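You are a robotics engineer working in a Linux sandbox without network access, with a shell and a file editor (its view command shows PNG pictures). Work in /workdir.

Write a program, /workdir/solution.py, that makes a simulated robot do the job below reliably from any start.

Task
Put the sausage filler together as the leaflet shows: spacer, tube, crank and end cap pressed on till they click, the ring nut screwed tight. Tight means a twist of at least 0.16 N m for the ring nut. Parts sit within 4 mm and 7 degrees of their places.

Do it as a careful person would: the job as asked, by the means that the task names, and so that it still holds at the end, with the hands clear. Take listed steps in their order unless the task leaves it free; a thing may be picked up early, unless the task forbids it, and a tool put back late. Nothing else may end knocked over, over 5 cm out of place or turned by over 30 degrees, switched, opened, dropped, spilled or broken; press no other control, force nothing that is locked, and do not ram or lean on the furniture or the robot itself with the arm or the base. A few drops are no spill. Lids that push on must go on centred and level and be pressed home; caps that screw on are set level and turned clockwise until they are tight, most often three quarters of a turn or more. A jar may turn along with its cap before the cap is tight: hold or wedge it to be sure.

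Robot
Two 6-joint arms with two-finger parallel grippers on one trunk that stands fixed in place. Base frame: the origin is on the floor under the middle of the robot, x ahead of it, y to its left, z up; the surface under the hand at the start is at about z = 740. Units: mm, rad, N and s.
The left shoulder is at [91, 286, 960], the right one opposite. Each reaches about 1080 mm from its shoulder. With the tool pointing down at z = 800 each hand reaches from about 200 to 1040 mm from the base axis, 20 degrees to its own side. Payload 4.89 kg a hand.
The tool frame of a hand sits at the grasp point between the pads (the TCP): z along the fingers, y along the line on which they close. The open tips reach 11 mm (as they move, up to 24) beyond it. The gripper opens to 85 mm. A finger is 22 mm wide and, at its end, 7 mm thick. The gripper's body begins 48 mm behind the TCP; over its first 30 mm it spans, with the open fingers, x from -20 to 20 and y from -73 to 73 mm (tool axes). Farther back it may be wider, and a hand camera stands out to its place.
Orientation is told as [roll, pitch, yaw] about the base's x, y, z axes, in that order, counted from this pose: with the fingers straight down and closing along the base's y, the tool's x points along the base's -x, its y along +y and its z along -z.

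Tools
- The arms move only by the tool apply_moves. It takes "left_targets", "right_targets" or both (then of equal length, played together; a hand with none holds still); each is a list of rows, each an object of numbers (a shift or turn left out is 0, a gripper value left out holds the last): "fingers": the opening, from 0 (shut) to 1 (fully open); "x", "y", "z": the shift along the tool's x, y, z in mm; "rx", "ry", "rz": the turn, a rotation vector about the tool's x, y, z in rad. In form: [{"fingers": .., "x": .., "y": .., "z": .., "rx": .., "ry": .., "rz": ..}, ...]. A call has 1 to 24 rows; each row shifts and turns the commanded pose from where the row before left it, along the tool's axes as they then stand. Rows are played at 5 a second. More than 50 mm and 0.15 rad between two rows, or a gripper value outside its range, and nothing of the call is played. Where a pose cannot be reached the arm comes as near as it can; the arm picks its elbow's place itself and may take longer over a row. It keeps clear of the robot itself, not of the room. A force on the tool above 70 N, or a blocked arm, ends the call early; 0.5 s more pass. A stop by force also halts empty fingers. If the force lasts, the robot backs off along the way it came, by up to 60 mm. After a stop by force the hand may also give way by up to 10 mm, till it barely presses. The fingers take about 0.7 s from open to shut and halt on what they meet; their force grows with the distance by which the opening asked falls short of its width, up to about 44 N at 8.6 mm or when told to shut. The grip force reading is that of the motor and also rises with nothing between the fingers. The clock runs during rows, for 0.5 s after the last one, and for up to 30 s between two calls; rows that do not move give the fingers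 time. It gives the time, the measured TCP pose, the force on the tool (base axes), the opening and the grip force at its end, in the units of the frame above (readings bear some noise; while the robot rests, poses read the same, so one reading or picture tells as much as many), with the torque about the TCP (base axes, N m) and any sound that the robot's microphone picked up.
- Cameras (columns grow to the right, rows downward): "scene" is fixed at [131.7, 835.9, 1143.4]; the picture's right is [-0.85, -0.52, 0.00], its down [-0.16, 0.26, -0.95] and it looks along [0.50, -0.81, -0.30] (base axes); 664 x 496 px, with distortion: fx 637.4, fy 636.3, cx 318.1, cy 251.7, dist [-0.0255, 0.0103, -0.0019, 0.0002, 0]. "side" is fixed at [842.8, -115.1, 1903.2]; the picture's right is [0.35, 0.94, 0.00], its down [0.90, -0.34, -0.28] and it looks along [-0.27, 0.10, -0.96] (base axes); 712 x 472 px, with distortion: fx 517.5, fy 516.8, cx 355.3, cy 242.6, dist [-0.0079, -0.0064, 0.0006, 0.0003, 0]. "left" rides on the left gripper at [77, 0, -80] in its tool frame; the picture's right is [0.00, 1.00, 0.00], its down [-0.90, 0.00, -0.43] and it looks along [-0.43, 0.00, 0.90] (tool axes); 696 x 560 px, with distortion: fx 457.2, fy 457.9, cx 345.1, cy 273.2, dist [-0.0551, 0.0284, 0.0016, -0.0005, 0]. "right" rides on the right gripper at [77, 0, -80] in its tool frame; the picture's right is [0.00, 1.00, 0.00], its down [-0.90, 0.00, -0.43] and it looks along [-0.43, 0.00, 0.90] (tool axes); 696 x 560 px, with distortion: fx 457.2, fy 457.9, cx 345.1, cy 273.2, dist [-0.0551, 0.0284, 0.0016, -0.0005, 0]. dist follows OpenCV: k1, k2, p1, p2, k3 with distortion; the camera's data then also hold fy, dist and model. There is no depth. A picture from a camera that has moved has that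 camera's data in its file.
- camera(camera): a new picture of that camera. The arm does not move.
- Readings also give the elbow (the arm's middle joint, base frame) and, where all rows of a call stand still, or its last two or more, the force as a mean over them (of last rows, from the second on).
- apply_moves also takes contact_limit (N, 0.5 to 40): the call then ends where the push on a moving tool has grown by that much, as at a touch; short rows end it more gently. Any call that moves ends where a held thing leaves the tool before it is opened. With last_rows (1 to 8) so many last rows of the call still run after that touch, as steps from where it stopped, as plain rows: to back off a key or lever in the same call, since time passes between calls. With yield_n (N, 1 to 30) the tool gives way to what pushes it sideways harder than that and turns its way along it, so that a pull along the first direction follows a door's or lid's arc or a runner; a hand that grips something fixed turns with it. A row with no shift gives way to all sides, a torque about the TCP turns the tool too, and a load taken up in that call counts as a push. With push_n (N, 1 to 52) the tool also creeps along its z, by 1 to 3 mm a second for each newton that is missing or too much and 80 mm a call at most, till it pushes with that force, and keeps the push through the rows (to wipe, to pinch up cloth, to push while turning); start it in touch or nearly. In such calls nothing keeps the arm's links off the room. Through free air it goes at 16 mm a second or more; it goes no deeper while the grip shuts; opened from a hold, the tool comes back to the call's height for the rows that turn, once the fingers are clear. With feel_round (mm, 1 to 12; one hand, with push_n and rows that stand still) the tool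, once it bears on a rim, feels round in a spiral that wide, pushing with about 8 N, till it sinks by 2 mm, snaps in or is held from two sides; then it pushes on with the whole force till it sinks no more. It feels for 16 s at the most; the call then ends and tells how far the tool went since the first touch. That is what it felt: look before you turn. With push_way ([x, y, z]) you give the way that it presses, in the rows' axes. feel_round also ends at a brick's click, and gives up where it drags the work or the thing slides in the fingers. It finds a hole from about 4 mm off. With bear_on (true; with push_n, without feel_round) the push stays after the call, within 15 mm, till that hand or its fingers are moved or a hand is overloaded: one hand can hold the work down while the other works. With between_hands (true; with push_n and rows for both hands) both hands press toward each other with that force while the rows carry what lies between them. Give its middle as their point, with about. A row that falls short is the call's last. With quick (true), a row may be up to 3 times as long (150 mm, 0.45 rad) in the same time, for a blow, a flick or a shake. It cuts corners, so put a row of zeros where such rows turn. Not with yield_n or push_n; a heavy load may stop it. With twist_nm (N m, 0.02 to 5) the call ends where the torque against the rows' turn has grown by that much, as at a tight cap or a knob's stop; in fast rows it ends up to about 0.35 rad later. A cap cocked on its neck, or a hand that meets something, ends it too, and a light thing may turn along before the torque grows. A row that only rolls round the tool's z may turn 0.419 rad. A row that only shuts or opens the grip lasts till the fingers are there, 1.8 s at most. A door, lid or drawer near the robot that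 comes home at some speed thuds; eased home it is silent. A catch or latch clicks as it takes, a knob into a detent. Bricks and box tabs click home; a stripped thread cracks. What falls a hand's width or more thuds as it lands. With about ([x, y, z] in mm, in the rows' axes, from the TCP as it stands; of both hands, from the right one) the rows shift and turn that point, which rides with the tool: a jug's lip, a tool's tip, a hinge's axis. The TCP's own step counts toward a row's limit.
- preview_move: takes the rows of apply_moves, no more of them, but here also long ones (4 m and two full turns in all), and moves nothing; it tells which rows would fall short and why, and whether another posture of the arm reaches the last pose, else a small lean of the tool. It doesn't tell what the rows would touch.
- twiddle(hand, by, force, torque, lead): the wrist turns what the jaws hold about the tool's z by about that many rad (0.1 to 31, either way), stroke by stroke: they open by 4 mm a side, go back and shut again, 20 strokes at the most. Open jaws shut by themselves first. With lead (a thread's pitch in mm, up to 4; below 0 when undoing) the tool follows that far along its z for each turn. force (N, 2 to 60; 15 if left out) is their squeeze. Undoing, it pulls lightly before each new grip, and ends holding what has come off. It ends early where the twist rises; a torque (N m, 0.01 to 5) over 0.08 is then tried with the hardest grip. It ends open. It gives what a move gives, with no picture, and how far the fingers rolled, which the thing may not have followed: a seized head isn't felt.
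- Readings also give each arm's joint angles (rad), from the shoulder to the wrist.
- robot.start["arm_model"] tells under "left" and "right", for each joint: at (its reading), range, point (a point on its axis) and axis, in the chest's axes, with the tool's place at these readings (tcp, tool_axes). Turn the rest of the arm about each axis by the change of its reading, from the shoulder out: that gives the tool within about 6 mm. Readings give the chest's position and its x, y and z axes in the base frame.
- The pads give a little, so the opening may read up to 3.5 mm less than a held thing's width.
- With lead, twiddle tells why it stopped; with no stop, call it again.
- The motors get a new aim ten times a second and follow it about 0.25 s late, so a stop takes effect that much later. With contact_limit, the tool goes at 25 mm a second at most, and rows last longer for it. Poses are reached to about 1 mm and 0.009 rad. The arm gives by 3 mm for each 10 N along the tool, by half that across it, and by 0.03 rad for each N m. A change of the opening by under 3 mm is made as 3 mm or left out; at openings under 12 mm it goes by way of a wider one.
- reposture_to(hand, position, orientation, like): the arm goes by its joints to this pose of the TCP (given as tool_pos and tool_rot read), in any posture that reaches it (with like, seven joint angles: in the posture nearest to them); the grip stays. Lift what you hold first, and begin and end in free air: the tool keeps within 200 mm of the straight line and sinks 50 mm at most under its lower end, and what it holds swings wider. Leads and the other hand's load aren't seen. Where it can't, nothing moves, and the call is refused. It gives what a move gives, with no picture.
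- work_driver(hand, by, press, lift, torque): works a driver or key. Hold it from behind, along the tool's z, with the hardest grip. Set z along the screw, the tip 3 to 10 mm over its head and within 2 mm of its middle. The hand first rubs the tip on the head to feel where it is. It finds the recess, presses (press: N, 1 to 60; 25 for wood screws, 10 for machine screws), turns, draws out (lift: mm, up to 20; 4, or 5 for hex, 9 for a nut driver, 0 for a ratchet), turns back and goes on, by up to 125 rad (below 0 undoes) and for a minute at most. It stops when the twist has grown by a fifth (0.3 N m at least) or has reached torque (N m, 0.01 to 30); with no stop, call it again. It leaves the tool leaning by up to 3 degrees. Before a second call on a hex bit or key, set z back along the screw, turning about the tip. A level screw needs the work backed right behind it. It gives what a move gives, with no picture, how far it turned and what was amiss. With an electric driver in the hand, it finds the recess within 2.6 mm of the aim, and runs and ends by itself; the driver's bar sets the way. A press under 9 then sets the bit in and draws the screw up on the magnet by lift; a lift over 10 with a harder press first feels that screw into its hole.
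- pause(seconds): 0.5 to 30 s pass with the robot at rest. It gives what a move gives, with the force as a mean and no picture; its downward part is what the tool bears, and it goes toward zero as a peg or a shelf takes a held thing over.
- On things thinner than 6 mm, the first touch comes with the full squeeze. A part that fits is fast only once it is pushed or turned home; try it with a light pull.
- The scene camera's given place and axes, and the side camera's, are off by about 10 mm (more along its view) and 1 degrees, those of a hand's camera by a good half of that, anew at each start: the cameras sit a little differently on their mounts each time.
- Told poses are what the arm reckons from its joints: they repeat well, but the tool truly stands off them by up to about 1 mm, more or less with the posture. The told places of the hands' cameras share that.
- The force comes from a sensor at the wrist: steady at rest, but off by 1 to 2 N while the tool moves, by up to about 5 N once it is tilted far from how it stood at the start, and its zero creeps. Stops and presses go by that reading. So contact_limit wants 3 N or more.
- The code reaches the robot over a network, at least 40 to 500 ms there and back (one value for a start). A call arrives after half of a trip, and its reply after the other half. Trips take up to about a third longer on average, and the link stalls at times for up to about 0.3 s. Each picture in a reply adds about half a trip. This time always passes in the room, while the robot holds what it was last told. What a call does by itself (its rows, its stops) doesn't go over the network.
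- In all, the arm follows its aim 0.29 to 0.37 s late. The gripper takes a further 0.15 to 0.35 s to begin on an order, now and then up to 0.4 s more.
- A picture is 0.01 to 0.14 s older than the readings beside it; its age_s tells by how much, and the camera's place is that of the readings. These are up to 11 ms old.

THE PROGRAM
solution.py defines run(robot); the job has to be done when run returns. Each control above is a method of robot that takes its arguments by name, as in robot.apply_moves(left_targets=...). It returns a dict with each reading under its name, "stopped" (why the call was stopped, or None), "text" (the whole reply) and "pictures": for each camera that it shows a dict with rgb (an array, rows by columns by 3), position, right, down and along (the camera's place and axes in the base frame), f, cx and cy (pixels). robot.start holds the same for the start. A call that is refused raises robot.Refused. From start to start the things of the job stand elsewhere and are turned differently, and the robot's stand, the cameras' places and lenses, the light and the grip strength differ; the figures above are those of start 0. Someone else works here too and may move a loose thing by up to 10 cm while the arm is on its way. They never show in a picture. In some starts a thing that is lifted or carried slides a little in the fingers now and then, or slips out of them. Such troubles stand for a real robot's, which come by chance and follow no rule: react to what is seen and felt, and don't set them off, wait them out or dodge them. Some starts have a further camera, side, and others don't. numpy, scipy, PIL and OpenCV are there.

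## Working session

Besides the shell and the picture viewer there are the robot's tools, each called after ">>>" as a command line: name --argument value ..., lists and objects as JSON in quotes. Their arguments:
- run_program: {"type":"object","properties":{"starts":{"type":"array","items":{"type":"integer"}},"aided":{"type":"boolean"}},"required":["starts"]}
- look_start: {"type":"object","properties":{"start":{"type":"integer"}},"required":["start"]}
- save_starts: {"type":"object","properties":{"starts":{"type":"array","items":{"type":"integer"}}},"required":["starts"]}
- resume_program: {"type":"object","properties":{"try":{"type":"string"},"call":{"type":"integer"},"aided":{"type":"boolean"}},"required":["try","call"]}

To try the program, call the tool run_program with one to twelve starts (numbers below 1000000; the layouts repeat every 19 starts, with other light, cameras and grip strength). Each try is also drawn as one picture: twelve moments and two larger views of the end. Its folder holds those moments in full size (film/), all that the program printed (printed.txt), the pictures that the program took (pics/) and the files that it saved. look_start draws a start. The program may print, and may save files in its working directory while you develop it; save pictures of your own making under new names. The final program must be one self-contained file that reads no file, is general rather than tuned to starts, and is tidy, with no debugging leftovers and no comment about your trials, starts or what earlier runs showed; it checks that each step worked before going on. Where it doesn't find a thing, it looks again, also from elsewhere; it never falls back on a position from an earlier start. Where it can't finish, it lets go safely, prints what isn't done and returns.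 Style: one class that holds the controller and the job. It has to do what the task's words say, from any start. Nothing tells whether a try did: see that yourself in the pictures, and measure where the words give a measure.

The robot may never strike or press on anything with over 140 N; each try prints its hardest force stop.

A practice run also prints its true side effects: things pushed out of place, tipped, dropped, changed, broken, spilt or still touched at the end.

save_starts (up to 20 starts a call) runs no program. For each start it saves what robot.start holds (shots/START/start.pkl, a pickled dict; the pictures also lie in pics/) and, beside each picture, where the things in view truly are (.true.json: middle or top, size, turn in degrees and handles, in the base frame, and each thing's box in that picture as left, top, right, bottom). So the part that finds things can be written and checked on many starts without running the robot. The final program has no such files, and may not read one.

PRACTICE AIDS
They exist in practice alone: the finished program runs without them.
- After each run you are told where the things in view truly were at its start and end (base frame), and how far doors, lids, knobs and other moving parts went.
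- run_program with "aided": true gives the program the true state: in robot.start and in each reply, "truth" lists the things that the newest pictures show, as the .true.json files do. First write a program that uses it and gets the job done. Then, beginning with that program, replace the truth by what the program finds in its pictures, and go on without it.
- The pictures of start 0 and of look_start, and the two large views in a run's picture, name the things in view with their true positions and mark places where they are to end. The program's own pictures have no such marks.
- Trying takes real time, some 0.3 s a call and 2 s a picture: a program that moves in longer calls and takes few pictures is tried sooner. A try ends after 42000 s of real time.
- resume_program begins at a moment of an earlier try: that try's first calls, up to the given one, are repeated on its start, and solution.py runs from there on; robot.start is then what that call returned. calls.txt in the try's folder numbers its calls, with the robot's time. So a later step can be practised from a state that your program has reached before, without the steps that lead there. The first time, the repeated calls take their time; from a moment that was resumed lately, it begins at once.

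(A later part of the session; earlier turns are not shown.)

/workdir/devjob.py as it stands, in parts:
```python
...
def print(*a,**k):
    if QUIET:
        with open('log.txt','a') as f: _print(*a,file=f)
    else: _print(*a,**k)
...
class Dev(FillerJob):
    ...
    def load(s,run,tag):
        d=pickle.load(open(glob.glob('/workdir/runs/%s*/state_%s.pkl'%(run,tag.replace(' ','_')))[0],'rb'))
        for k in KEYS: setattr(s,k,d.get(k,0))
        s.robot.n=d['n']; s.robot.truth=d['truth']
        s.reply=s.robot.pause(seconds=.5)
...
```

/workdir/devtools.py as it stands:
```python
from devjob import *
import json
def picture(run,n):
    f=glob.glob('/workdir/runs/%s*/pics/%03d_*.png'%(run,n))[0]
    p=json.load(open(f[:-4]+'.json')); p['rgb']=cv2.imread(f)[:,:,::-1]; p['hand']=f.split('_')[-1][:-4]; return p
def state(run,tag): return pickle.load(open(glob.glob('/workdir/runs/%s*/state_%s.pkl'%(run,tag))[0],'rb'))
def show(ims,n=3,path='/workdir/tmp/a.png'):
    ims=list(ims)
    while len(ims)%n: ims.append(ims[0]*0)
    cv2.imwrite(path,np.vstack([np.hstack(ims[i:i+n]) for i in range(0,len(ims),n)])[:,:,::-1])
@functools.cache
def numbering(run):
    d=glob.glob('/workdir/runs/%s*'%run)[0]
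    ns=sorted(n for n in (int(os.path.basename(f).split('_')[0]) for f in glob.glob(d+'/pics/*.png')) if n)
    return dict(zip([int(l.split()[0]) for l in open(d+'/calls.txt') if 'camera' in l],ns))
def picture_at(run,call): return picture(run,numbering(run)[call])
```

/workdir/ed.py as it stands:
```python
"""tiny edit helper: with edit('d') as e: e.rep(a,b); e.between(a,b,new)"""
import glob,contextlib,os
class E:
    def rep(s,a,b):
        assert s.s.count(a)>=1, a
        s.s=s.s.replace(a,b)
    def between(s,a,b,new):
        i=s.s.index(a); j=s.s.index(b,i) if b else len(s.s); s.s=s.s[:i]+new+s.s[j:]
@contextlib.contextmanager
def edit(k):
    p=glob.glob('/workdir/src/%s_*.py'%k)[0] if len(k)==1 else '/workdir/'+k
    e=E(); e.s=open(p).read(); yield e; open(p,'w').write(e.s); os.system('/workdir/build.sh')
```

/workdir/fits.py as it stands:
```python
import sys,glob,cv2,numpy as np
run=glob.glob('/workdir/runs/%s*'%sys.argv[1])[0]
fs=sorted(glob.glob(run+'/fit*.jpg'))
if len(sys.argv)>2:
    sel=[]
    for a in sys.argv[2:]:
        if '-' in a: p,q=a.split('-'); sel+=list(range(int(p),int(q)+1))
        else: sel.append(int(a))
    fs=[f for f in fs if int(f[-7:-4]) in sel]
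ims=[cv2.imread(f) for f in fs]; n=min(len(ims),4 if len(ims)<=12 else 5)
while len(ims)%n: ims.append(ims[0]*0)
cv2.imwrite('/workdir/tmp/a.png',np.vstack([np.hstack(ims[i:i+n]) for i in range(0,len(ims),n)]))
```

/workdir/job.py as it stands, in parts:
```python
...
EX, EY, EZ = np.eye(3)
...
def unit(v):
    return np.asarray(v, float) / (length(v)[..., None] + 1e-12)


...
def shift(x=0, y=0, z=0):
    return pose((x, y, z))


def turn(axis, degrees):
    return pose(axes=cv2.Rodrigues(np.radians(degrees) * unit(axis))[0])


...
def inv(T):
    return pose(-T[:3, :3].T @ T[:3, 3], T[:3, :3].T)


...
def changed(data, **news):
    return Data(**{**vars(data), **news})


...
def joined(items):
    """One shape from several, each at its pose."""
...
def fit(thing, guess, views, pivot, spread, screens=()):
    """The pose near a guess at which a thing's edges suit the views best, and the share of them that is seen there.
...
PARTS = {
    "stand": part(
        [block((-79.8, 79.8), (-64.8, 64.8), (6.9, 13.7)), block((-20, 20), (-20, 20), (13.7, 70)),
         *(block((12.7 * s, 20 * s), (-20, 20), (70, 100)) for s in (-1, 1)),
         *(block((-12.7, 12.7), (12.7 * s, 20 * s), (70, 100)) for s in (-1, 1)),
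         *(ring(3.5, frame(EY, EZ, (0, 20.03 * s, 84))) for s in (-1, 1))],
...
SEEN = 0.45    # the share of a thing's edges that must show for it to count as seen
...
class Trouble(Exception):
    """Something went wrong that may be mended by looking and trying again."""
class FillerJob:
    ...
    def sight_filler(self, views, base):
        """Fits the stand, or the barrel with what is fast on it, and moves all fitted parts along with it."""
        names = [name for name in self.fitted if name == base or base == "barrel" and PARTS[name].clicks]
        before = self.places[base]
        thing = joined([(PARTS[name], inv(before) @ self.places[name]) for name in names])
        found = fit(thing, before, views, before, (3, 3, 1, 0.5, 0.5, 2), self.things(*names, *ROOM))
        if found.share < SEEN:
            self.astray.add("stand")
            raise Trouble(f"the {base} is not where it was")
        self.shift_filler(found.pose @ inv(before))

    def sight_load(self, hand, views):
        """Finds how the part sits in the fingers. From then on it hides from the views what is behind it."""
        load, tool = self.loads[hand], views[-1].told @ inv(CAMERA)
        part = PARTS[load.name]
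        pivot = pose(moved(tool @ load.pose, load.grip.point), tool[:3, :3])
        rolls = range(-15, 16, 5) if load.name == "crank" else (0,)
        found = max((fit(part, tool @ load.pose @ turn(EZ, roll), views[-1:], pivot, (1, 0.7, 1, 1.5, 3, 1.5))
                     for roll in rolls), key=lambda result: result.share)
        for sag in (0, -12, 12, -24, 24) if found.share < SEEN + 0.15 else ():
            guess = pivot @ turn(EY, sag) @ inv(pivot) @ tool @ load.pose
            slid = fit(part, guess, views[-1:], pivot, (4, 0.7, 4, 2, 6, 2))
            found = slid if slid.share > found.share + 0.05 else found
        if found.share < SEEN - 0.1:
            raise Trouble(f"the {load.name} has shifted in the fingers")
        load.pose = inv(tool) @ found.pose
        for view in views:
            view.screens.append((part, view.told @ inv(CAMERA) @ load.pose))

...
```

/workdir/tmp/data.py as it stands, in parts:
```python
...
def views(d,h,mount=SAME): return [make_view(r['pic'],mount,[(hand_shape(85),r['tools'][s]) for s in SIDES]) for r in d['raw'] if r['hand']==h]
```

>>> run_program --starts '[66,77,78,79,80,81,84,86]' --aided true

```text
start 66: the program ran to its end; ended at 979 s after 474 calls; force stops 0; side effects: none; picture: runs/058_start66/film.png
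truly, at the start (base frame, mm): filler stand middle [722.0, 42.0, 790.0], turned 10.0 degrees; filler barrel middle [797.0, -249.0, 807.0], turned -89.0 degrees; lock pin middle [616.0, 238.0, 763.0], turned -90.0 degrees; feed auger middle [814.0, 288.0, 767.0], turned 0.0 degrees; thrust collar middle [718.0, -303.0, 749.0], turned 111.0 degrees; feed hopper middle [802.0, -373.0, 768.0], turned -90.0 degrees; meat pusher middle [691.0, -411.0, 789.0], turned 136.0 degrees; star spacer middle [733.0, 329.0, 752.0], turned 154.0 degrees; sausage tube middle [741.0, 482.0, 756.0], turned 63.0 degrees; ring nut middle [580.0, 349.0, 759.0], turned -170.0 degrees; hand crank middle [652.0, -315.0, 756.0], turned 30.0 degrees; end cap middle [772.0, -472.0, 749.0], turned -14.0 degrees; green tray middle [709.0, 297.0, 754.0], turned -90.0 degrees; orange tray middle [707.0, -305.0, 755.0], turned -90.0 degrees
truly, at the end (base frame, mm): filler stand middle [661.0, 0.0, 790.0], turned -90.0 degrees; filler barrel middle [661.0, -4.0, 875.0], turned -88.0 degrees; lock pin middle [653.0, -1.0, 823.0], turned -90.0 degrees; feed auger middle [662.0, -19.0, 867.0], turned 0.0 degrees; thrust collar middle [662.0, -55.0, 866.0], turned 0.0 degrees; feed hopper middle [661.0, -8.0, 944.0], turned -59.0 degrees; meat pusher middle [661.0, -9.0, 943.0], turned 162.0 degrees; star spacer middle [661.0, 42.0, 868.0], turned 180.0 degrees; sausage tube middle [661.0, 80.0, 868.0], turned 180.0 degrees; ring nut middle [661.0, 43.0, 868.0], turned 0.0 degrees; hand crank middle [662.0, -90.0, 831.0], turned 2.0 degrees; end cap middle [662.0, -83.0, 867.0], turned -180.0 degrees; green tray middle [709.0, 296.0, 754.0], turned -90.0 degrees; orange tray middle [707.0, -305.0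, 755.0], turned -90.0 degrees
The filler is put together.

start 77: the program ran to its end; ended at 967 s after 468 calls; force stops 0; side effects: none; picture: runs/058_start77/film.png
truly, at the start (base frame, mm): filler stand middle [645.0, 113.0, 790.0], turned 114.0 degrees; filler barrel middle [724.0, -177.0, 807.0], turned -87.0 degrees; lock pin middle [568.0, 395.0, 763.0], turned -93.0 degrees; feed auger middle [768.0, 437.0, 767.0], turned -3.0 degrees; thrust collar middle [552.0, -260.0, 749.0], turned 179.0 degrees; feed hopper middle [739.0, -336.0, 768.0], turned 178.0 degrees; meat pusher middle [494.0, -220.0, 789.0], turned -117.0 degrees; star spacer middle [678.0, 467.0, 752.0], turned -83.0 degrees; sausage tube middle [666.0, 385.0, 782.0], turned -93.0 degrees; ring nut middle [548.0, 498.0, 759.0], turned 18.0 degrees; hand crank middle [605.0, -169.0, 756.0], turned 19.0 degrees; end cap middle [666.0, -212.0, 753.0], turned 15.0 degrees; green tray middle [664.0, 451.0, 754.0], turned -93.0 degrees
truly, at the end (base frame, mm): filler stand middle [661.0, 15.0, 790.0], turned -90.0 degrees; filler barrel middle [661.0, 11.0, 875.0], turned -89.0 degrees; lock pin middle [653.0, 15.0, 823.0], turned -92.0 degrees; feed auger middle [662.0, -4.0, 867.0], turned 0.0 degrees; thrust collar middle [662.0, -40.0, 866.0], turned 0.0 degrees; feed hopper middle [662.0, 7.0, 944.0], turned -171.0 degrees; meat pusher middle [661.0, 7.0, 943.0], turned 176.0 degrees; star spacer middle [661.0, 58.0, 868.0], turned 0.0 degrees; sausage tube middle [661.0, 96.0, 868.0], turned 0.0 degrees; ring nut middle [661.0, 58.0, 868.0], turned 0.0 degrees; hand crank middle [662.0, -75.0, 831.0], turned 180.0 degrees; end cap middle [662.0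, -68.0, 867.0], turned -180.0 degrees; green tray middle [664.0, 451.0, 754.0], turned -93.0 degrees; orange tray middle [636.0, -236.0, 755.0], turned -88.0 degrees
The filler is put together.

start 78: the program ran to its end; ended at 1015 s after 470 calls; force stops 0; side effects: none; picture: runs/058_start78/film.png
truly, at the start (base frame, mm): filler stand middle [793.0, 40.0, 790.0], turned 9.0 degrees; filler barrel middle [852.0, -189.0, 807.0], turned -90.0 degrees; lock pin middle [654.0, 286.0, 763.0], turned -87.0 degrees; feed auger middle [849.0, 347.0, 767.0], turned 3.0 degrees; thrust collar middle [693.0, -424.0, 745.0], turned 66.0 degrees; feed hopper middle [817.0, -334.0, 768.0], turned 174.0 degrees; meat pusher middle [789.0, -194.0, 789.0], turned -85.0 degrees; star spacer middle [728.0, 393.0, 752.0], turned -157.0 degrees; sausage tube middle [614.0, 339.0, 761.0], turned 175.0 degrees; ring nut middle [716.0, 516.0, 755.0], turned 127.0 degrees; hand crank middle [709.0, -194.0, 756.0], turned 89.0 degrees; end cap middle [729.0, -325.0, 753.0], turned 19.0 degrees; green tray middle [744.0, 351.0, 754.0], turned -87.0 degrees; orange tray middle [761.0, -242.0, 755.0], turned -92.0 degrees
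truly, at the end (base frame, mm): filler stand middle [661.0, 8.0, 790.0], turned -90.0 degrees; filler barrel middle [661.0, 4.0, 875.0], turned -88.0 degrees; lock pin middle [653.0, 8.0, 823.0], turned -90.0 degrees; feed auger middle [661.0, -11.0, 867.0], turned 0.0 degrees; thrust collar middle [661.0, -47.0, 866.0], turned 0.0 degrees; feed hopper middle [661.0, 0.0, 944.0], turned -167.0 degrees; meat pusher middle [661.0, 0.0, 943.0], turned -55.0 degrees; star spacer middle [661.0, 50.0, 868.0], turned 0.0 degrees; sausage tube middle [661.0, 89.0, 868.0], turned 180.0 degrees; ring nut middle [661.0, 51.0, 868.0], turned 180.0 degrees; hand crank middle [662.0, -82.0, 831.0], turned 0.0 degrees; end cap middle [661.0, -75.0, 867.0], turned 180.0 degrees; green tray middle [744.0, 350.0, 754.0], turned -87.0 degrees; orange tray middle [761.0, -242.0, 755.0], turned -92.0 degrees
The filler is put together.

start 79: the program ran to its end; ended at 1009 s after 487 calls; force stops 0; side effects: none; picture: runs/058_start79/film.png
truly, at the start (base frame, mm): filler stand middle [745.0, 71.0, 790.0], turned -36.0 degrees; filler barrel middle [897.0, -199.0, 807.0], turned -89.0 degrees; lock pin middle [721.0, 305.0, 763.0], turned -89.0 degrees; feed auger middle [918.0, 358.0, 767.0], turned 1.0 degrees; thrust collar middle [790.0, -431.0, 745.0], turned 32.0 degrees; feed hopper middle [888.0, -347.0, 768.0], turned -5.0 degrees; meat pusher middle [717.0, -407.0, 785.0], turned 98.0 degrees; star spacer middle [792.0, 519.0, 751.0], turned 136.0 degrees; sausage tube middle [926.0, 468.0, 761.0], turned -23.0 degrees; ring nut middle [686.0, 410.0, 759.0], turned 146.0 degrees; hand crank middle [800.0, -207.0, 756.0], turned -93.0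 degrees; end cap middle [741.0, -286.0, 753.0], turned 144.0 degrees; green tray middle [813.0, 366.0, 754.0], turned -89.0 degrees; orange tray middle [807.0, -255.0, 755.0], turned -90.0 degrees
truly, at the end (base frame, mm): filler stand middle [690.0, 1.0, 790.0], turned -91.0 degrees; filler barrel middle [691.0, -3.0, 875.0], turned -91.0 degrees; lock pin middle [683.0, 1.0, 823.0], turned -91.0 degrees; feed auger middle [691.0, -18.0, 867.0], turned -1.0 degrees; thrust collar middle [690.0, -54.0, 866.0], turned 179.0 degrees; feed hopper middle [691.0, -7.0, 944.0], turned 26.0 degrees; meat pusher middle [692.0, -7.0, 943.0], turned 111.0 degrees; star spacer middle [691.0, 43.0, 868.0], turned -1.0 degrees; sausage tube middle [692.0, 81.0, 868.0], turned 179.0 degrees; ring nut middle [691.0, 44.0, 868.0], turned 179.0 degrees; hand crank middle [685.0, -89.0, 831.0], turned 180.0 degrees; end cap middle [690.0, -82.0, 867.0], turned 179.0 degrees; green tray middle [813.0, 366.0, 754.0], turned -89.0 degrees; orange tray middle [807.0, -255.0, 755.0], turned -90.0 degrees
The filler is put together.

start 80: the program ran to its end; ended at 1029 s after 480 calls; force stops 0; side effects: none; picture: runs/058_start80/film.png
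truly, at the start (base frame, mm): filler stand middle [661.0, -1.0, 790.0], turned 6.0 degrees; filler barrel middle [741.0, -242.0, 807.0], turned -91.0 degrees; lock pin middle [569.0, 281.0, 763.0], turned -90.0 degrees; feed auger middle [767.0, 330.0, 767.0], turned 0.0 degrees; thrust collar middle [517.0, -453.0, 745.0], turned -147.0 degrees; feed hopper middle [720.0, -402.0, 768.0], turned 16.0 degrees; meat pusher middle [600.0, -409.0, 789.0], turned 115.0 degrees; star spacer middle [682.0, 448.0, 752.0], turned -84.0 degrees; sausage tube middle [676.0, 341.0, 761.0], turned -144.0 degrees; ring nut middle [582.0, 388.0, 759.0], turned -95.0 degrees; hand crank middle [625.0, -269.0, 774.0], turned -92.0 degrees; end cap middle [574.0, -303.0, 753.0], turned -38.0 degrees; orange tray middle [649.0, -294.0, 755.0], turned -92.0 degrees; green tray middle [662.0, 340.0, 754.0], turned -90.0 degrees
truly, at the end (base frame, mm): filler stand middle [660.0, 1.0, 790.0], turned -90.0 degrees; filler barrel middle [661.0, -4.0, 875.0], turned -93.0 degrees; lock pin middle [653.0, 0.0, 823.0], turned -91.0 degrees; feed auger middle [661.0, -18.0, 867.0], turned 0.0 degrees; thrust collar middle [661.0, -54.0, 866.0], turned 0.0 degrees; feed hopper middle [661.0, -8.0, 944.0], turned 12.0 degrees; meat pusher middle [661.0, -8.0, 943.0], turned 134.0 degrees; star spacer middle [661.0, 43.0, 868.0], turned 0.0 degrees; sausage tube middle [661.0, 81.0, 868.0], turned 180.0 degrees; ring nut middle [661.0, 43.0, 868.0], turned 0.0 degrees; hand crank middle [652.0, -89.0, 832.0], turned 180.0 degrees; end cap middle [661.0, -82.0, 867.0], turned 0.0 degrees; green tray middle [662.0, 340.0, 754.0], turned -90.0 degrees; orange tray middle [649.0, -294.0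, 755.0], turned -92.0 degrees
Trouble: the tube is not where it was.
The filler is put together.

start 81: the program ran to its end; ended at 1065 s after 496 calls; force stops 0; side effects: none; picture: runs/058_start81/film.png
truly, at the start (base frame, mm): filler stand middle [603.0, -58.0, 790.0], turned -178.0 degrees; filler barrel middle [774.0, -320.0, 807.0], turned -85.0 degrees; lock pin middle [604.0, 151.0, 763.0], turned -85.0 degrees; feed auger middle [795.0, 221.0, 767.0], turned 5.0 degrees; thrust collar middle [611.0, -344.0, 749.0], turned 163.0 degrees; feed hopper middle [579.0, -432.0, 768.0], turned 95.0 degrees; meat pusher middle [612.0, -581.0, 785.0], turned -100.0 degrees; star spacer middle [705.0, 324.0, 752.0], turned 69.0 degrees; sausage tube middle [704.0, 204.0, 761.0], turned -62.0 degrees; ring nut middle [610.0, 315.0, 759.0], turned -149.0 degrees; hand crank middle [774.0, -582.0, 752.0], turned 178.0 degrees; end cap middle [707.0, -314.0, 753.0], turned 42.0 degrees; orange tray middle [689.0, -382.0, 755.0], turned -86.0 degrees; green tray middle [691.0, 220.0, 754.0], turned -85.0 degrees
truly, at the end (base frame, mm): filler stand middle [660.0, -30.0, 790.0], turned -90.0 degrees; filler barrel middle [661.0, -34.0, 875.0], turned -88.0 degrees; lock pin middle [653.0, -30.0, 823.0], turned -91.0 degrees; feed auger middle [661.0, -48.0, 867.0], turned 0.0 degrees; thrust collar middle [661.0, -84.0, 866.0], turned -180.0 degrees; feed hopper middle [661.0, -38.0, 944.0], turned -133.0 degrees; meat pusher middle [660.0, -38.0, 943.0], turned -49.0 degrees; star spacer middle [661.0, 12.0, 868.0], turned -180.0 degrees; sausage tube middle [661.0, 50.0, 868.0], turned 0.0 degrees; ring nut middle [661.0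, 13.0, 868.0], turned 0.0 degrees; hand crank middle [663.0, -120.0, 831.0], turned 0.0 degrees; end cap middle [662.0, -113.0, 867.0], turned -180.0 degrees; orange tray middle [689.0, -382.0, 755.0], turned -86.0 degrees; green tray middle [690.0, 221.0, 754.0], turned -85.0 degrees
Trouble: the tube is not where it was.
The filler is put together.

start 84: the program ran to its end; ended at 1243 s after 501 calls; force stops 0; side effects: none; picture: runs/058_start84/film.png
truly, at the start (base frame, mm): filler stand middle [673.0, -73.0, 790.0], turned -164.0 degrees; filler barrel middle [797.0, -324.0, 807.0], turned -87.0 degrees; lock pin middle [605.0, 164.0, 763.0], turned -93.0 degrees; feed auger middle [805.0, 206.0, 767.0], turned -3.0 degrees; thrust collar middle [572.0, -363.0, 749.0], turned -102.0 degrees; feed hopper middle [796.0, -463.0, 768.0], turned -162.0 degrees; meat pusher middle [686.0, -462.0, 789.0], turned 125.0 degrees; star spacer middle [687.0, 289.0, 752.0], turned -37.0 degrees; sausage tube middle [703.0, 155.0, 782.0], turned -93.0 degrees; ring nut middle [575.0, 291.0, 759.0], turned -175.0 degrees; hand crank middle [683.0, -359.0, 774.0], turned -89.0 degrees; end cap middle [647.0, -562.0, 749.0], turned 48.0 degrees; green tray middle [701.0, 220.0, 754.0], turned -93.0 degrees; orange tray middle [708.0, -382.0, 755.0], turned -89.0 degrees
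truly, at the end (base frame, mm): filler stand middle [660.0, -31.0, 790.0], turned -90.0 degrees; filler barrel middle [661.0, -35.0, 875.0], turned -86.0 degrees; lock pin middle [653.0, -31.0, 823.0], turned -90.0 degrees; feed auger middle [661.0, -49.0, 867.0], turned 0.0 degrees; thrust collar middle [661.0, -85.0, 866.0], turned 0.0 degrees; feed hopper middle [796.0, -463.0, 768.0], turned -162.0 degrees; meat pusher middle [686.0, -462.0, 789.0], turned 125.0 degrees; star spacer middle [661.0, 11.0, 868.0], turned -180.0 degrees; sausage tube middle [661.0, 49.0, 868.0], turned 0.0 degrees; ring nut middle [661.0, 12.0, 868.0], turned 0.0 degrees; hand crank middle [665.0, -121.0, 831.0], turned 0.0 degrees; end cap middle [648.0, -563.0, 749.0], turned 48.0 degrees; orange tray middle [708.0, -382.0, 755.0], turned -89.0 degrees; green tray middle [701.0, 220.0, 754.0], turned -93.0 degrees
Trouble: the barrel is not where it was.
Trouble: the barrel is not where it was.
Trouble: the barrel is not where it was.
Trouble: the barrel is not where it was.
Trouble: the barrel is not where it was.
Trouble: the barrel is not where it was.
Not done: end cap, hopper, pusher.

start 86: the program ran to its end; ended at 625 s after 272 calls; force stops 0; side effects: none; picture: runs/058_start86/film.png
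truly, at the start (base frame, mm): filler stand middle [748.0, 111.0, 790.0], turned -134.0 degrees; filler barrel middle [843.0, -140.0, 807.0], turned -91.0 degrees; lock pin middle [668.0, 377.0, 763.0], turned -92.0 degrees; feed auger middle [867.0, 422.0, 767.0], turned -2.0 degrees; thrust collar middle [776.0, -119.0, 749.0], turned 143.0 degrees; feed hopper middle [854.0, -374.0, 764.0], turned 8.0 degrees; meat pusher middle [746.0, -380.0, 785.0], turned 117.0 degrees; star spacer middle [748.0, 549.0, 753.0], turned -48.0 degrees; sausage tube middle [793.0, 356.0, 761.0], turned -122.0 degrees; ring nut middle [657.0, 434.0, 759.0], turned 6.0 degrees; hand crank middle [599.0, -268.0, 756.0], turned -64.0 degrees; end cap middle [607.0, -142.0, 753.0], turned 40.0 degrees; green tray middle [763.0, 434.0, 754.0], turned -92.0 degrees; orange tray middle [751.0, -193.0, 755.0], turned -92.0 degrees
truly, at the end (base frame, mm): filler stand middle [660.0, 53.0, 790.0], turned -89.0 degrees; filler barrel middle [892.0, 38.0, 764.0], turned 131.0 degrees; lock pin middle [668.0, 377.0, 763.0], turned -92.0 degrees; feed auger middle [867.0, 422.0, 767.0], turned -2.0 degrees; thrust collar middle [758.0, -112.0, 749.0], turned 145.0 degrees; feed hopper middle [854.0, -374.0, 764.0], turned 8.0 degrees; meat pusher middle [746.0, -380.0, 785.0], turned 117.0 degrees; star spacer middle [748.0, 549.0, 753.0], turned -48.0 degrees; sausage tube middle [793.0, 356.0, 761.0], turned -122.0 degrees; ring nut middle [657.0, 434.0, 759.0], turned 6.0 degrees; hand crank middle [586.0, -269.0, 756.0], turned -61.0 degrees; end cap middle [589.0, -143.0, 753.0], turned 42.0 degrees; green tray middle [763.0, 434.0, 754.0], turned -92.0 degrees; orange tray middle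 [735.0, -188.0, 755.0], turned -89.0 degrees
Trouble: the barrel has slipped out of the fingers.
Trouble: the barrel does not go on.
Trouble: the barrel does not go on.
Trouble: the barrel does not go on.
Trouble: the barrel does not go on.
Trouble: the barrel does not go on.
Not done: barrel, lock pin, auger, spacer, tube, ring nut, thrust collar, crank, end cap, hopper, pusher.
```

```bash
cd /workdir; sed -n '/saved crank/,$p' runs/058_start84/log.txt | cut -c1-170 | grep -v "fit.*stand" | head -30; echo; sed -n '/saved set_stand/,$p' runs/058_start86/log.txt | cut -c1-170 | grep -v "CONTACT\|contact_limit': 6\|fit.*tray" | head -70
```

```text
== saved crank call 364 t 919.3
#364 t919 PUT_ON end cap
#365 t924 FETCH end cap
#365 t924 TAKE right end cap
  fit164 end cap share 0.79 d [ 0.02  0.16 -0.17] [-0.31  0.22 -0.01] mid [ 647.87 -561.37  748.83] swell -0.001 0.1s
  fit165 end cap share 0.82 d [-0.06 -0.57 -1.  ] [-0.21  0.14  0.  ] mid [ 647.81 -561.94  748.  ] swell 0.003 0.2s
  width 21.6
#374 t944 OFFER end cap
  fit166 end cap share 0.63 d [0.32 0.2  0.27] [ 0.14 -0.73  0.14] mid [ 653.5  -153.23  913.41] swell 0.000 0.1s
  fit167 filler share 0.45 d [ 1.37  0.63 -0.07] [ 0.02  0.25 -0.04] mid [661.39 -31.3  859.63] swell 0.000 0.4s
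!! Trouble: the barrel is not where it was.
#379 t956 FIND stand
#379 t956 SURVEY left
  found stand [660.08 -29.84 791.51] z [ 0.01 -0.    1.  ]
  truth stand [660.0, -31.0, 790.0] yaw -90.0 tilt 0 [740.0, 840.0]
#390 t978 PUT_ON end cap
#391 t984 OFFER end cap
  fit171 end cap share 0.63 d [0.03 0.02 0.01] [0.01 0.03 0.01] mid [ 653.09 -152.74  917.6 ] swell 0.000 0.1s
  fit172 filler share 0.40 d [ 1.49  0.36 -1.88] [0.07 0.17 0.26] mid [660.9  -31.95 860.89] swell 0.000 0.4s
!! Trouble: the barrel is not where it was.
#395 t991 SET_DOWN right
  #400 t1008.4 r 9 {'contact_limit': 4} [643.3, -570.5, 768.6] F [1.9, -1.0, 0.5] T [0.11, 0.26, 0.21] w 21.6 stopped in row 7 (right hand): CONTACT 
#400 t1008 RELEASE right
#402 t1012 FIND stand
#402 t1012 SURVEY left
  found stand [660.02 -29.89 791.38] z [ 0.01 -0.    1.  ]
  truth stand [660.0, -31.0, 790.0] yaw -90.0 tilt 0 [740.0, 840.0]
#413 t1033 PUT_ON end cap
#414 t1038 FETCH end cap
#414 t1038 TAKE right end cap

== saved set_stand call 88 t 212.7
#88 t213 PUT_ON barrel
#88 t213 FETCH barrel
#88 t213 TAKE right barrel
  fit123 barrel share 0.72 d [-0.94 -0.27 -0.76] [-0.24 -0.09 -0.83] mid [ 842.9  -140.51  807.24] swell -0.000 0.2s
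  fit124 barrel share 0.73 d [ 0.84 -0.39 -1.65] [-0.04 -0.03  0.68] mid [ 843.74 -140.9   806.35] swell 0.002 0.3s
  #97 t236.1 r 4  [842.7, -150.2, 901.5] F [1.2, 0.3, -0.3] T [0.0, 0.12, 0.17] w 29.1 stopped in row 4 (right hand): the held thing left the tool 
!! Trouble: the barrel has slipped out of the fingers.
#98 t238 FIND barrel
#98 t238 SURVEY right
#108 t256 FIND_TUMBLED barrel right
  spot0 barrel 0.75(843,-141,808 t0) 0.75(843,-141,808 t0) 0.75(843,-141,808 t0) 0.74(844,-141,808 t0) 0.40(969,-11,768 t94) 42s
  fit126 barrel share 0.75 d [-1.99  1.34  0.15] [-0.17  0.   -1.12] mid [ 843.34 -140.86  808.15] swell -0.000 0.3s
  spot1 barrel 0.61(844,-141,808 t0) 0.58(843,-141,808 t0) 0.57(843,-141,808 t0) 0.57(843,-141,808 t0) 0.36(844,-132,807 t14) 26s
  fit127 barrel share 0.79 d [ 0.56 -0.26 -1.15] [-0.33  0.07  0.2 ] mid [ 843.9  -141.12  806.85] swell 0.000 0.4s
  found barrel [ 843.9  -141.12  808.  ] z [0. 0. 1.]
  truth barrel [843.0, -140.0, 807.0] yaw 4.0 tilt 90 [744.0, 870.0]
#116 t303 PUT_ON barrel
#116 t303 FETCH barrel
#116 t303 TAKE right barrel
  fit128 barrel share 0.74 d [-0.11  0.47 -0.71] [-0.14 -0.26 -1.3 ] mid [ 843.78 -140.65  807.29] swell -0.000 0.4s
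  fit129 barrel share 0.72 d [ 0.6  -0.45 -1.66] [ 0.15 -0.03  1.1 ] mid [ 844.38 -141.1   806.34] swell 0.002 0.4s
  width 40.0
#125 t347 OFFER barrel
  fit130 barrel share 0.30 d [ 0.33 -0.18  0.01] [0.24 0.23 0.08] mid [661.29  -3.38 900.46] swell 0.000 0.2s
  fit131 barrel share 0.33 d [ 3.13 -0.88  2.93] [ 0.75 -0.08 -1.07] mid [660.84   0.42 900.46] swell -0.000 0.1s
  fit132 barrel share 0.39 d [ 0.81 -0.    1.85] [-0.11  0.29  0.31] mid [661.59 -10.8  899.72] swell -0.000 0.2s
  fit133 barrel share 0.36 d [ 0.72 -0.57  1.17] [0.06 0.8  0.75] mid [660.63   7.1  901.79] swell -0.000 0.1s
  fit134 barrel share 0.32 d [-0.83 -0.13  1.69] [-0.05  2.42  0.18] mid [661.59 -19.4  900.22] swell -0.000 0.1s
  fit135 barrel share 0.36 d [-3.42  0.01 -3.47] [-0.03 -0.5   0.8 ] mid [661.34   8.41 905.16] swell 0.000 0.2s
  fit136 filler share 0.78 d [ 0.45  0.08 -0.35] [ 0.12 -0.18 -0.09] mid [661.12  51.49 788.66] swell -0.000 0.3s
#131 t360 SLIDE barrel
!! Trouble: the barrel does not go on.
#155 t403 PUT_ON barrel
#155 t403 OFFER barrel
  fit137 barrel share 0.35 d [-0.03 -0.1   0.14] [ 0.07 -0.21  0.85] mid [661.87 -10.63 887.33] swell -0.000 0.2s
  fit138 barrel share 0.41 d [-6.02 -1.13 -5.15] [ 0.75  2.25 -0.75] mid [661.61 -16.42 885.21] swell -0.000 0.1s
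  fit139 barrel share 0.44 d [-8.34  1.02 -5.16] [0.49 2.77 0.82] mid [663.09 -26.38 883.08] swell -0.000 0.1s
  fit140 barrel share 0.39 d [-4.68 -1.26 -3.31] [ 1.47 -0.07 -1.59] mid [661.19  -6.94 886.89] swell -0.000 0.1s
  fit141 barrel share 0.41 d [-8.84 -1.04 -6.26] [-0.05  4.97 -0.44] mid [662.19 -34.94 884.44] swell -0.000 0.1s
  fit142 barrel share 0.32 d [1.38 0.31 0.73] [ 0.45  1.69 -0.11] mid [662.24   9.3  894.1 ] swell 0.000 0.1s
  fit143 filler share 0.73 d [-0.22  0.07  0.02] [ 0.02 -0.08  0.02] mid [661.17  51.79 788.67] swell -0.000 0.3s
#161 t416 SLIDE barrel
!! Trouble: the barrel does not go on.
#184 t457 PUT_ON barrel
#184 t457 OFFER barrel
  fit144 barrel share 0.39 d [ 0.02 -0.94  0.09] [ 0.64 -0.25 -0.29] mid [658.09 -16.25 888.23] swell -0.000 0.1s
  fit145 barrel share 0.42 d [-1.59 -0.24  1.44] [ 1.38  0.6  -0.39] mid [658.5  -15.4  886.19] swell -0.000 0.1s
  fit146 barrel share 0.43 d [-3.01  1.56 -1.18] [1.08 0.12 2.62] mid [658.53 -27.85 886.71] swell -0.000 0.1s
  fit147 barrel share 0.35 d [ 1.73 -0.67  2.64] [ 0.53  1.04 -1.07] mid [658.73  -3.25 890.13] swell -0.000 0.2s
  fit148 barrel share 0.37 d [-3.88  0.03 -1.61] [0.07 1.37 0.29] mid [658.88 -36.68 887.97] swell -0.000 0.2s
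  fit149 barrel share 0.30 d [3.24 0.59 3.78] [ 0.16 -1.08  0.61] mid [659.48   5.47 893.64] swell -0.000 0.2s
  fit150 filler share 0.73 d [-0.03 -0.09 -0.58] [-0.01  0.03 -0.1 ] mid [661.09  51.79 788.09] swell 0.000 0.3s
#190 t470 SLIDE barrel
!! Trouble: the barrel does not go on.
#212 t507 PUT_ON barrel
#212 t507 OFFER barrel
  fit151 barrel share 0.38 d [ 0.1  -0.1  -0.01] [ 0.27 -0.13 -0.03] mid [657.61 -15.87 887.78] swell 0.000 0.1s
  fit152 barrel share 0.38 d [ 0.12 -0.09 -0.05] [ 0.3  -0.17 -0.07] mid [657.63 -15.92 887.82] swell 0.000 0.1s
  fit153 barrel share 0.44 d [-2.5   0.81 -1.32] [0.28 1.91 0.37] mid [658.08 -26.   886.41] swell -0.000 0.1s
  fit154 barrel share 0.39 d [-0.56  1.46  2.46] [ 0.38 -1.69  1.02] mid [658.75  -6.37 887.22] swell -0.000 0.1s
  fit155 barrel share 0.39 d [-3.17  0.36 -2.54] [0.29 0.13 1.76] mid [656.39 -37.58 888.78] swell -0.000 0.1s
  fit156 barrel share 0.27 d [-0.79  0.1   0.76] [-0.79 -0.73 -0.17] mid [658.86   1.26 891.58] swell -0.000 0.1s
  fit157 filler share 0.63 d [-0.14 -0.14  0.35] [ 0.06  0.03 -0.04] mid [660.9   51.9  788.44] swell 0.000 0.3s
#218 t520 SLIDE barrel
!! Trouble: the barrel does not go on.
#238 t556 PUT_ON barrel
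#238 t556 OFFER barrel
  fit158 barrel share 0.45 d [-0.    0.04 -0.23] [ 0.02 -0.46 -0.05] mid [655.59 -84.14 941.39] swell 0.000 0.1s
  fit159 barrel share 0.45 d [ 0.1   0.07 -0.48] [-0.02 -0.87 -0.15] mid [655.69 -84.64 941.56] swell 0.000 0.1s
```

```bash
cd /workdir && grep -n "SLIDE barrel" -A3 runs/058_start86/log.txt | grep CONTACT | cut -c1-130 | head -6; tail -12 runs/058_start86/log.txt | cut -c1-150; python fits.py 058_start86 129-136; cp tmp/a.png tmp/b.png;  python fits.py 058_start84 166-167; python - <<'EOF'
import cv2,numpy as np,glob
a=cv2.imread('/workdir/tmp/a.png'); b=cv2.imread('/workdir/tmp/b.png')
ims=[cv2.imread('/workdir/runs/058_start86/fit%03d.jpg'%i) for i in (129,132,139,146)]+[cv2.imread('/workdir/runs/058_start84/fit%03d.jpg'%i) for i in (167,172)]
cv2.imwrite('/workdir/tmp/a.png',np.vstack([np.hstack(ims[:3]),np.hstack(ims[3:])]))
EOF
```

```text
217-  #132 t362.0 r 23 {'contact_limit': 6} [660.2, 36.1, 959.7] F [2.1, 0.3, -1.8] T [-0.1, 0.16, 0.27] w 40.0 stopped in row 3 (
218-  #138 t374.3 r 22 {'contact_limit': 6} [659.9, 41.1, 959.7] F [2.3, -0.5, 0.6] T [-0.14, 0.2, 0.31] w 40.0 stopped in row 4 (
219-  #140 t377.7 r 22 {'contact_limit': 6} [659.2, 38.6, 959.7] F [2.1, 0.9, -2.1] T [-0.08, 0.17, 0.29] w 40.0 stopped in row 4 
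238-  #162 t417.9 r 21 {'contact_limit': 6} [661.7, 43.3, 961.4] F [1.6, 0.1, 0.7] T [-0.04, 0.17, 0.25] w 39.7 stopped in row 3 (
239-  #167 t427.9 r 21 {'contact_limit': 6} [661.1, 43.7, 961.4] F [1.7, 1.0, -1.9] T [-0.04, 0.16, 0.21] w 39.7 stopped in row 4 
240-  #169 t431.2 r 22 {'contact_limit': 6} [661.4, 43.0, 961.5] F [1.7, 0.5, -2.6] T [-0.05, 0.16, 0.24] w 39.7 stopped in row 4 
  #256 t592.2 r 9 {'contact_limit': 6} [660.4, 45.2, 935.2] F [1.3, 0.5, 0.6] T [-0.14, 0.08, 0.23] w 39.7 stopped in row 5 (right hand): CONTACT 
  #258 t595.6 r 9 {'contact_limit': 6} [663.2, 43.6, 936.1] F [1.8, 0.4, -2.2] T [-0.18, 0.12, 0.28] w 39.7 stopped in row 4 (right hand): CONTACT 
  #260 t599.1 r 9 {'contact_limit': 6} [663.2, 47.5, 935.9] F [1.5, 0.2, -3.2] T [-0.1, 0.1, 0.24] w 39.7 stopped in row 4 (right hand): CONTACT 
  #262 t602.7 r 9 {'contact_limit': 6} [659.9, 47.2, 934.9] F [1.7, 0.7, -2.3] T [-0.2, 0.11, 0.25] w 39.7 stopped in row 5 (right hand): CONTACT 
  #264 t606.3 r 8 {'contact_limit': 6} [659.9, 43.7, 935.0] F [1.4, 0.8, 0.6] T [-0.12, 0.06, 0.22] w 39.7 stopped in row 5 (right hand): CONTACT 
!! Trouble: the barrel does not go on.
== saved barrel call 265 t 608.0
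#265 t608 SET_DOWN right
  #269 t616.9 r 9 {'contact_limit': 4} [845.4, -143.7, 867.0] F [2.4, 1.4, 1.2] T [-0.05, 0.16, 0.34] w 39.7 stopped in row 3 (right hand): CONTACT 
#269 t617 RELEASE right
== saved put_back call 271 t 620.5
!! Not done: barrel, lock pin, auger, spacer, tube, ring nut, thrust collar, crank, end cap, hopper, pusher.
```

View /workdir/tmp/a.png

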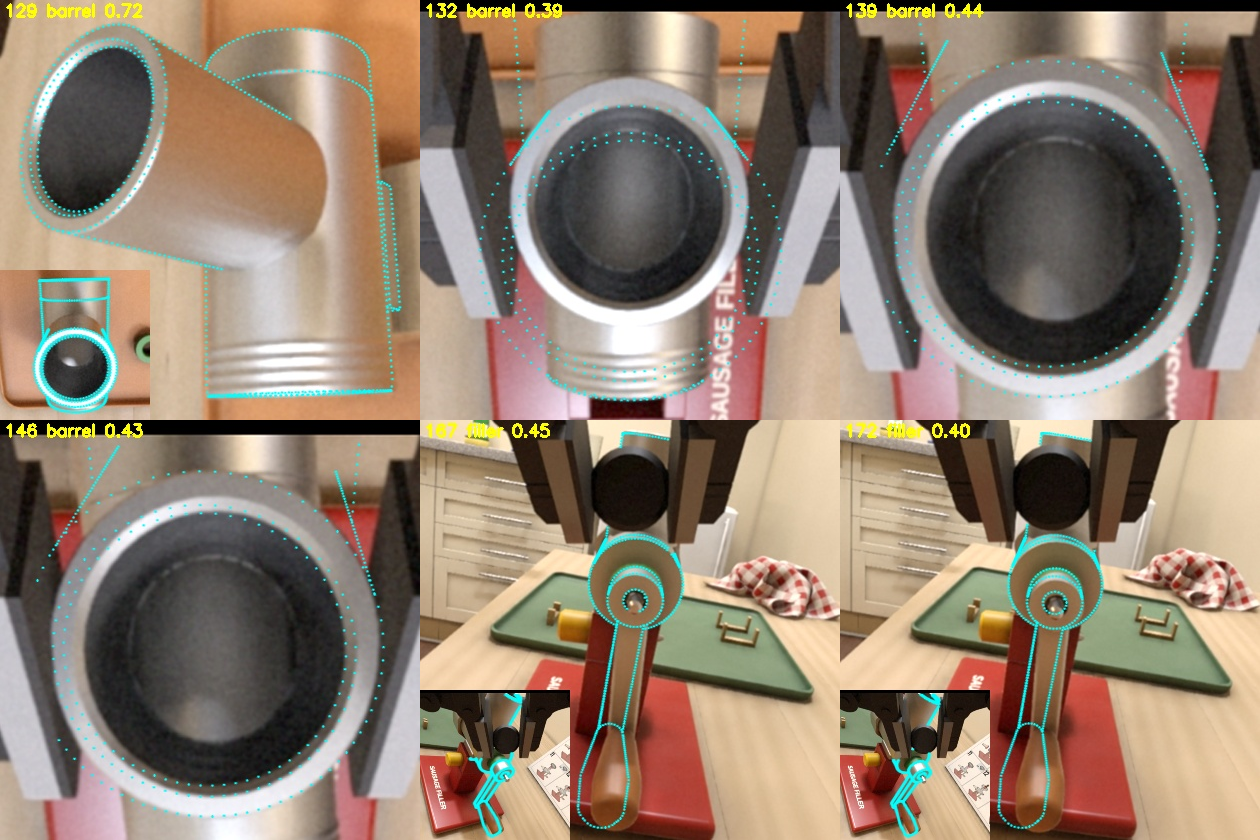

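```bash
cd /workdir && cat > tmp/shares.py <<'EOF'
import glob,re,sys,collections,numpy as np
S=collections.defaultdict(list); F=collections.defaultdict(list); K=collections.defaultdict(list); C=collections.defaultdict(list)
for f in sorted(sum((glob.glob('/workdir/runs/%s*/log.txt'%p) for p in sys.argv[1:]),[])):
    L=open(f).read().split('\n')
    for i,l in enumerate(L):
        m=re.match(r'#\d+ t\d+ (OFFER|TAKE \w+|CONFIRM) (.*)',l)
        if not m: continue
        n=m[2]; sh=[]; fi=[]
        for q in L[i+1:i+80]:
            mm=re.match(r'  fit\d+ (.*) share ([\d.]+)',q)
            if mm: (fi if mm[1]=='filler' else sh).append(float(mm[2]))
            if q.startswith(('#','!!','==')): break
        if sh: {'O':S,'T':K,'C':C}[m[1][0]][n].append(max(sh) if m[1][0]!='T' else min(sh))
        if fi: F[n].append(fi[0])
for title,D in (('in hand',S),('filler',F),('take',K),('confirm',C)):
    print(title)
    for n,v in D.items(): v=np.sort(v); print('  %-14s n%d'%(n,len(v)),'low',' '.join('%.2f'%x for x in v[:9]),'med %.2f'%np.median(v))
EOF
python tmp/shares.py 048 049 053 058; sed -n 1,112p src/b_pictures.py | grep -n "def \|\"\"\"" ; grep -n "def picture_at" -A14 devtools.py
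```

```text
in hand
  barrel         n32 low 0.39 0.43 0.44 0.44 0.45 0.74 0.77 0.77 0.78 med 0.81
  lock pin       n31 low 0.67 0.67 0.67 0.67 0.68 0.68 0.69 0.70 0.72 med 0.75
  auger          n25 low 0.68 0.69 0.69 0.69 0.70 0.70 0.70 0.71 0.71 med 0.73
  spacer         n27 low 0.78 0.78 0.79 0.80 0.80 0.80 0.80 0.80 0.80 med 0.81
  tube           n24 low 0.75 0.75 0.76 0.76 0.76 0.76 0.77 0.77 0.77 med 0.80
  ring nut       n24 low 0.67 0.70 0.71 0.71 0.72 0.72 0.73 0.73 0.73 med 0.74
  thrust collar  n22 low 0.62 0.64 0.66 0.68 0.69 0.69 0.70 0.70 0.71 med 0.71
  crank          n22 low 0.65 0.66 0.66 0.66 0.67 0.67 0.68 0.70 0.70 med 0.71
  end cap        n27 low 0.56 0.59 0.60 0.60 0.60 0.60 0.61 0.61 0.61 med 0.63
  hopper         n20 low 0.76 0.80 0.80 0.81 0.81 0.81 0.81 0.81 0.81 med 0.81
  pusher         n20 low 0.68 0.70 0.70 0.71 0.71 0.72 0.73 0.73 0.73 med 0.74
filler
  barrel         n32 low 0.58 0.63 0.73 0.73 0.73 0.76 0.77 0.78 0.78 med 0.80
  lock pin       n31 low 0.59 0.61 0.63 0.63 0.63 0.65 0.65 0.67 0.68 med 0.70
  auger          n25 low 0.57 0.59 0.60 0.62 0.62 0.63 0.64 0.64 0.65 med 0.66
  spacer         n27 low 0.56 0.57 0.59 0.59 0.61 0.62 0.62 0.62 0.63 med 0.66
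  tube           n24 low 0.66 0.68 0.70 0.71 0.71 0.72 0.73 0.73 0.73 med 0.76
  ring nut       n24 low 0.65 0.67 0.69 0.73 0.73 0.74 0.74 0.74 0.75 med 0.76
  thrust collar  n22 low 0.51 0.72 0.72 0.72 0.73 0.73 0.74 0.75 0.76 med 0.77
  crank          n22 low 0.67 0.69 0.74 0.75 0.75 0.76 0.76 0.76 0.76 med 0.76
  end cap        n27 low 0.40 0.41 0.42 0.43 0.44 0.45 0.51 0.52 0.55 med 0.66
  hopper         n20 low 0.63 0.65 0.65 0.67 0.69 0.70 0.70 0.70 0.71 med 0.73
  pusher         n20 low 0.63 0.63 0.64 0.64 0.68 0.68 0.69 0.71 0.72 med 0.73
take
  stand          n34 low 0.47 0.49 0.51 0.56 0.59 0.63 0.67 0.68 0.69 med 0.71
  barrel         n28 low 0.67 0.68 0.68 0.69 0.69 0.69 0.69 0.70 0.70 med 0.72
  lock pin       n26 low 0.58 0.58 0.59 0.59 0.60 0.62 0.63 0.67 0.67 med 0.68
  auger          n25 low 0.64 0.67 0.68 0.68 0.69 0.69 0.69 0.70 0.70 med 0.71
  spacer         n26 low 0.77 0.78 0.78 0.78 0.78 0.79 0.79 0.80 0.81 med 0.82
  tube           n34 low 0.19 0.22 0.24 0.29 0.32 0.34 0.38 0.49 0.73 med 0.79
  ring nut       n25 low 0.40 0.66 0.69 0.69 0.70 0.70 0.71 0.72 0.73 med 0.74
  thrust collar  n29 low 0.76 0.77 0.78 0.78 0.78 0.78 0.79 0.79 0.80 med 0.81
  crank          n47 low 0.14 0.60 0.65 0.66 0.67 0.67 0.67 0.68 0.68 med 0.74
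  end cap        n28 low 0.66 0.71 0.71 0.72 0.75 0.75 0.75 0.76 0.76 med 0.78
  hopper         n22 low 0.19 0.67 0.68 0.71 0.73 0.74 0.74 0.78 0.78 med 0.79
  pusher         n22 low 0.63 0.65 0.71 0.72 0.72 0.73 0.73 0.73 0.73 med 0.73
confirm
  barrel         n26 low 0.76 0.77 0.77 0.78 0.79 0.81 0.81 0.81 0.81 med 0.82
  thrust collar  n22 low 0.75 0.75 0.75 0.77 0.78 0.78 0.79 0.79 0.79 med 0.80
  hopper         n20 low 0.82 0.83 0.85 0.85 0.86 0.86 0.86 0.87 0.87 med 0.88
  pusher         n20 low 0.81 0.84 0.84 0.84 0.85 0.85 0.85 0.85 0.85 med 0.85
  end cap        n3 low 0.25 0.37 0.71 med 0.37
3:def make_view(picture, mount, screens):
4:    """A picture with its camera's pose; screens are the (shape, pose) pairs that stood in its way."""
14:def to_pixels(view, points):
15:    """Pixels of points that are given in the camera's frame."""
25:def project(view, points):
29:def sample(image, pixels):
34:def in_sight(view, points, screens):
35:    """Which of the points (base frame) lie in the picture and behind no screen."""
46:def outline(thing, eye, step):
50:def edges(thing, T, view, screens=(), step=2.0):
51:    """Edge points and tangents (in the thing's frame) that the view shows of a thing at pose T."""
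57:def pixel_normals(view, T, points, tangents):
58:    """Pixels of a thing's edge points, the edges' normals there, and how little each is foreshortened."""
65:def clearness(slope, brightness):
66:    """From 0 for grain or shading to 1 for a plain edge."""
71:def find_edges(view, pixels, normals, reach):
72:    """For each point the offset (px) along its normal to the likeliest edge, and that edge's clearness."""
86:def edge_field(image):
87:    """For each pixel: how clear an edge runs through it, and the direction (rad) of that edge's normal."""
95:def edge_maps(image):
96:    """For each of eight directions of the normal: how clear an edge runs through or near each pixel."""
102:def direction_bins(normals):
106:def peaks(scores, count, apart):
107:    """The (row, column) places of the highest local maxima."""
16:def picture_at(run,call): return picture(run,numbering(run)[call])
```

```bash
cd /workdir && cat > tmp/e1.py <<'EOF'
from ed import *
with edit('d') as e:
    e.rep('''        thing = joined([(PARTS[name], inv(before) @ self.places[name]) for name in names])
''','''        fast = {**PARTS, "crank": changed(PARTS["crank"], solids=PARTS["crank"].solids[:1])}    # its arm swings
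        thing = joined([(fast[name], inv(before) @ self.places[name]) for name in names])
''')
    e.between('        for sag in (0, -12, 12, -24, 24) if','        if found.share < SEEN - 0.1:\n            raise Trouble(f"the {load.name} has shifted','''        downs = [(T @ inv(load.pose))[2, :3] * (-1, 0, -1) for T in (load.home, tool @ load.pose)]
        slips = [0 * EZ, *(far * unit(down) for far in (7, 14, 21) for down in downs)]
        for sag, slip in itertools.product((0, -12, 12, -24, 24), slips):
            if found.share < SEEN + 0.15:
                guess = pivot @ turn(EY, sag) @ shift(*slip) @ inv(pivot) @ tool @ load.pose
                slid = fit(part, guess, views[-1:], pivot, (4, 0.7, 4, 2, 6, 2))
                found = slid if slid.share > found.share + 0.05 else found
''')
EOF
./py tmp/e1.py; awk 'length>120' job.py; sed -n 1,30p devtools.py; sed -n 3,12p src/b_pictures.py; grep -n "camera" runs/058_start86/calls.txt | sed -n '/^12[0-9]/,$p' | tr '\n' ';'
```

```text
from devjob import *
import json
def picture(run,n):
    f=glob.glob('/workdir/runs/%s*/pics/%03d_*.png'%(run,n))[0]
    p=json.load(open(f[:-4]+'.json')); p['rgb']=cv2.imread(f)[:,:,::-1]; p['hand']=f.split('_')[-1][:-4]; return p
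def state(run,tag): return pickle.load(open(glob.glob('/workdir/runs/%s*/state_%s.pkl'%(run,tag))[0],'rb'))
def show(ims,n=3,path='/workdir/tmp/a.png'):
    ims=list(ims)
    while len(ims)%n: ims.append(ims[0]*0)
    cv2.imwrite(path,np.vstack([np.hstack(ims[i:i+n]) for i in range(0,len(ims),n)])[:,:,::-1])
@functools.cache
def numbering(run):
    d=glob.glob('/workdir/runs/%s*'%run)[0]
    ns=sorted(n for n in (int(os.path.basename(f).split('_')[0]) for f in glob.glob(d+'/pics/*.png')) if n)
    return dict(zip([int(l.split()[0]) for l in open(d+'/calls.txt') if 'camera' in l],ns))
def picture_at(run,call): return picture(run,numbering(run)[call])
def make_view(picture, mount, screens):
    """A picture with its camera's pose; screens are the (shape, pose) pairs that stood in its way."""
    axes = np.array([picture[key] for key in ("right", "down", "along")]).T
    told = pose(picture["position"], Rotation.from_matrix(axes).as_matrix())
    rgb = np.asarray(picture["rgb"], np.float32)
    image = cv2.GaussianBlur(rgb * float(150 / max(np.percentile(rgb, 90), 1)), (0, 0), 0.7)
    return Data(told=told, eye=told @ mount, image=image, screens=screens, maps=None, levels=None,
                f=np.array([picture["f"], picture["fy"]]), dist=np.array(picture["dist"], float),
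                centre=np.array([picture["cx"], picture["cy"]]), size=np.array(rgb.shape[1::-1]))

121:121 337.6 s camera;127:127 351.1 s camera;129:129 354.9 s camera;157:157 407.1 s camera;159:159 410.8 s camera;186:186 460.4 s camera;188:188 464.2 s camera;214:214 511.0 s camera;216:216 514.9 s camera;240:240 560.1 s camera;242:242 563.8 s camera;
```

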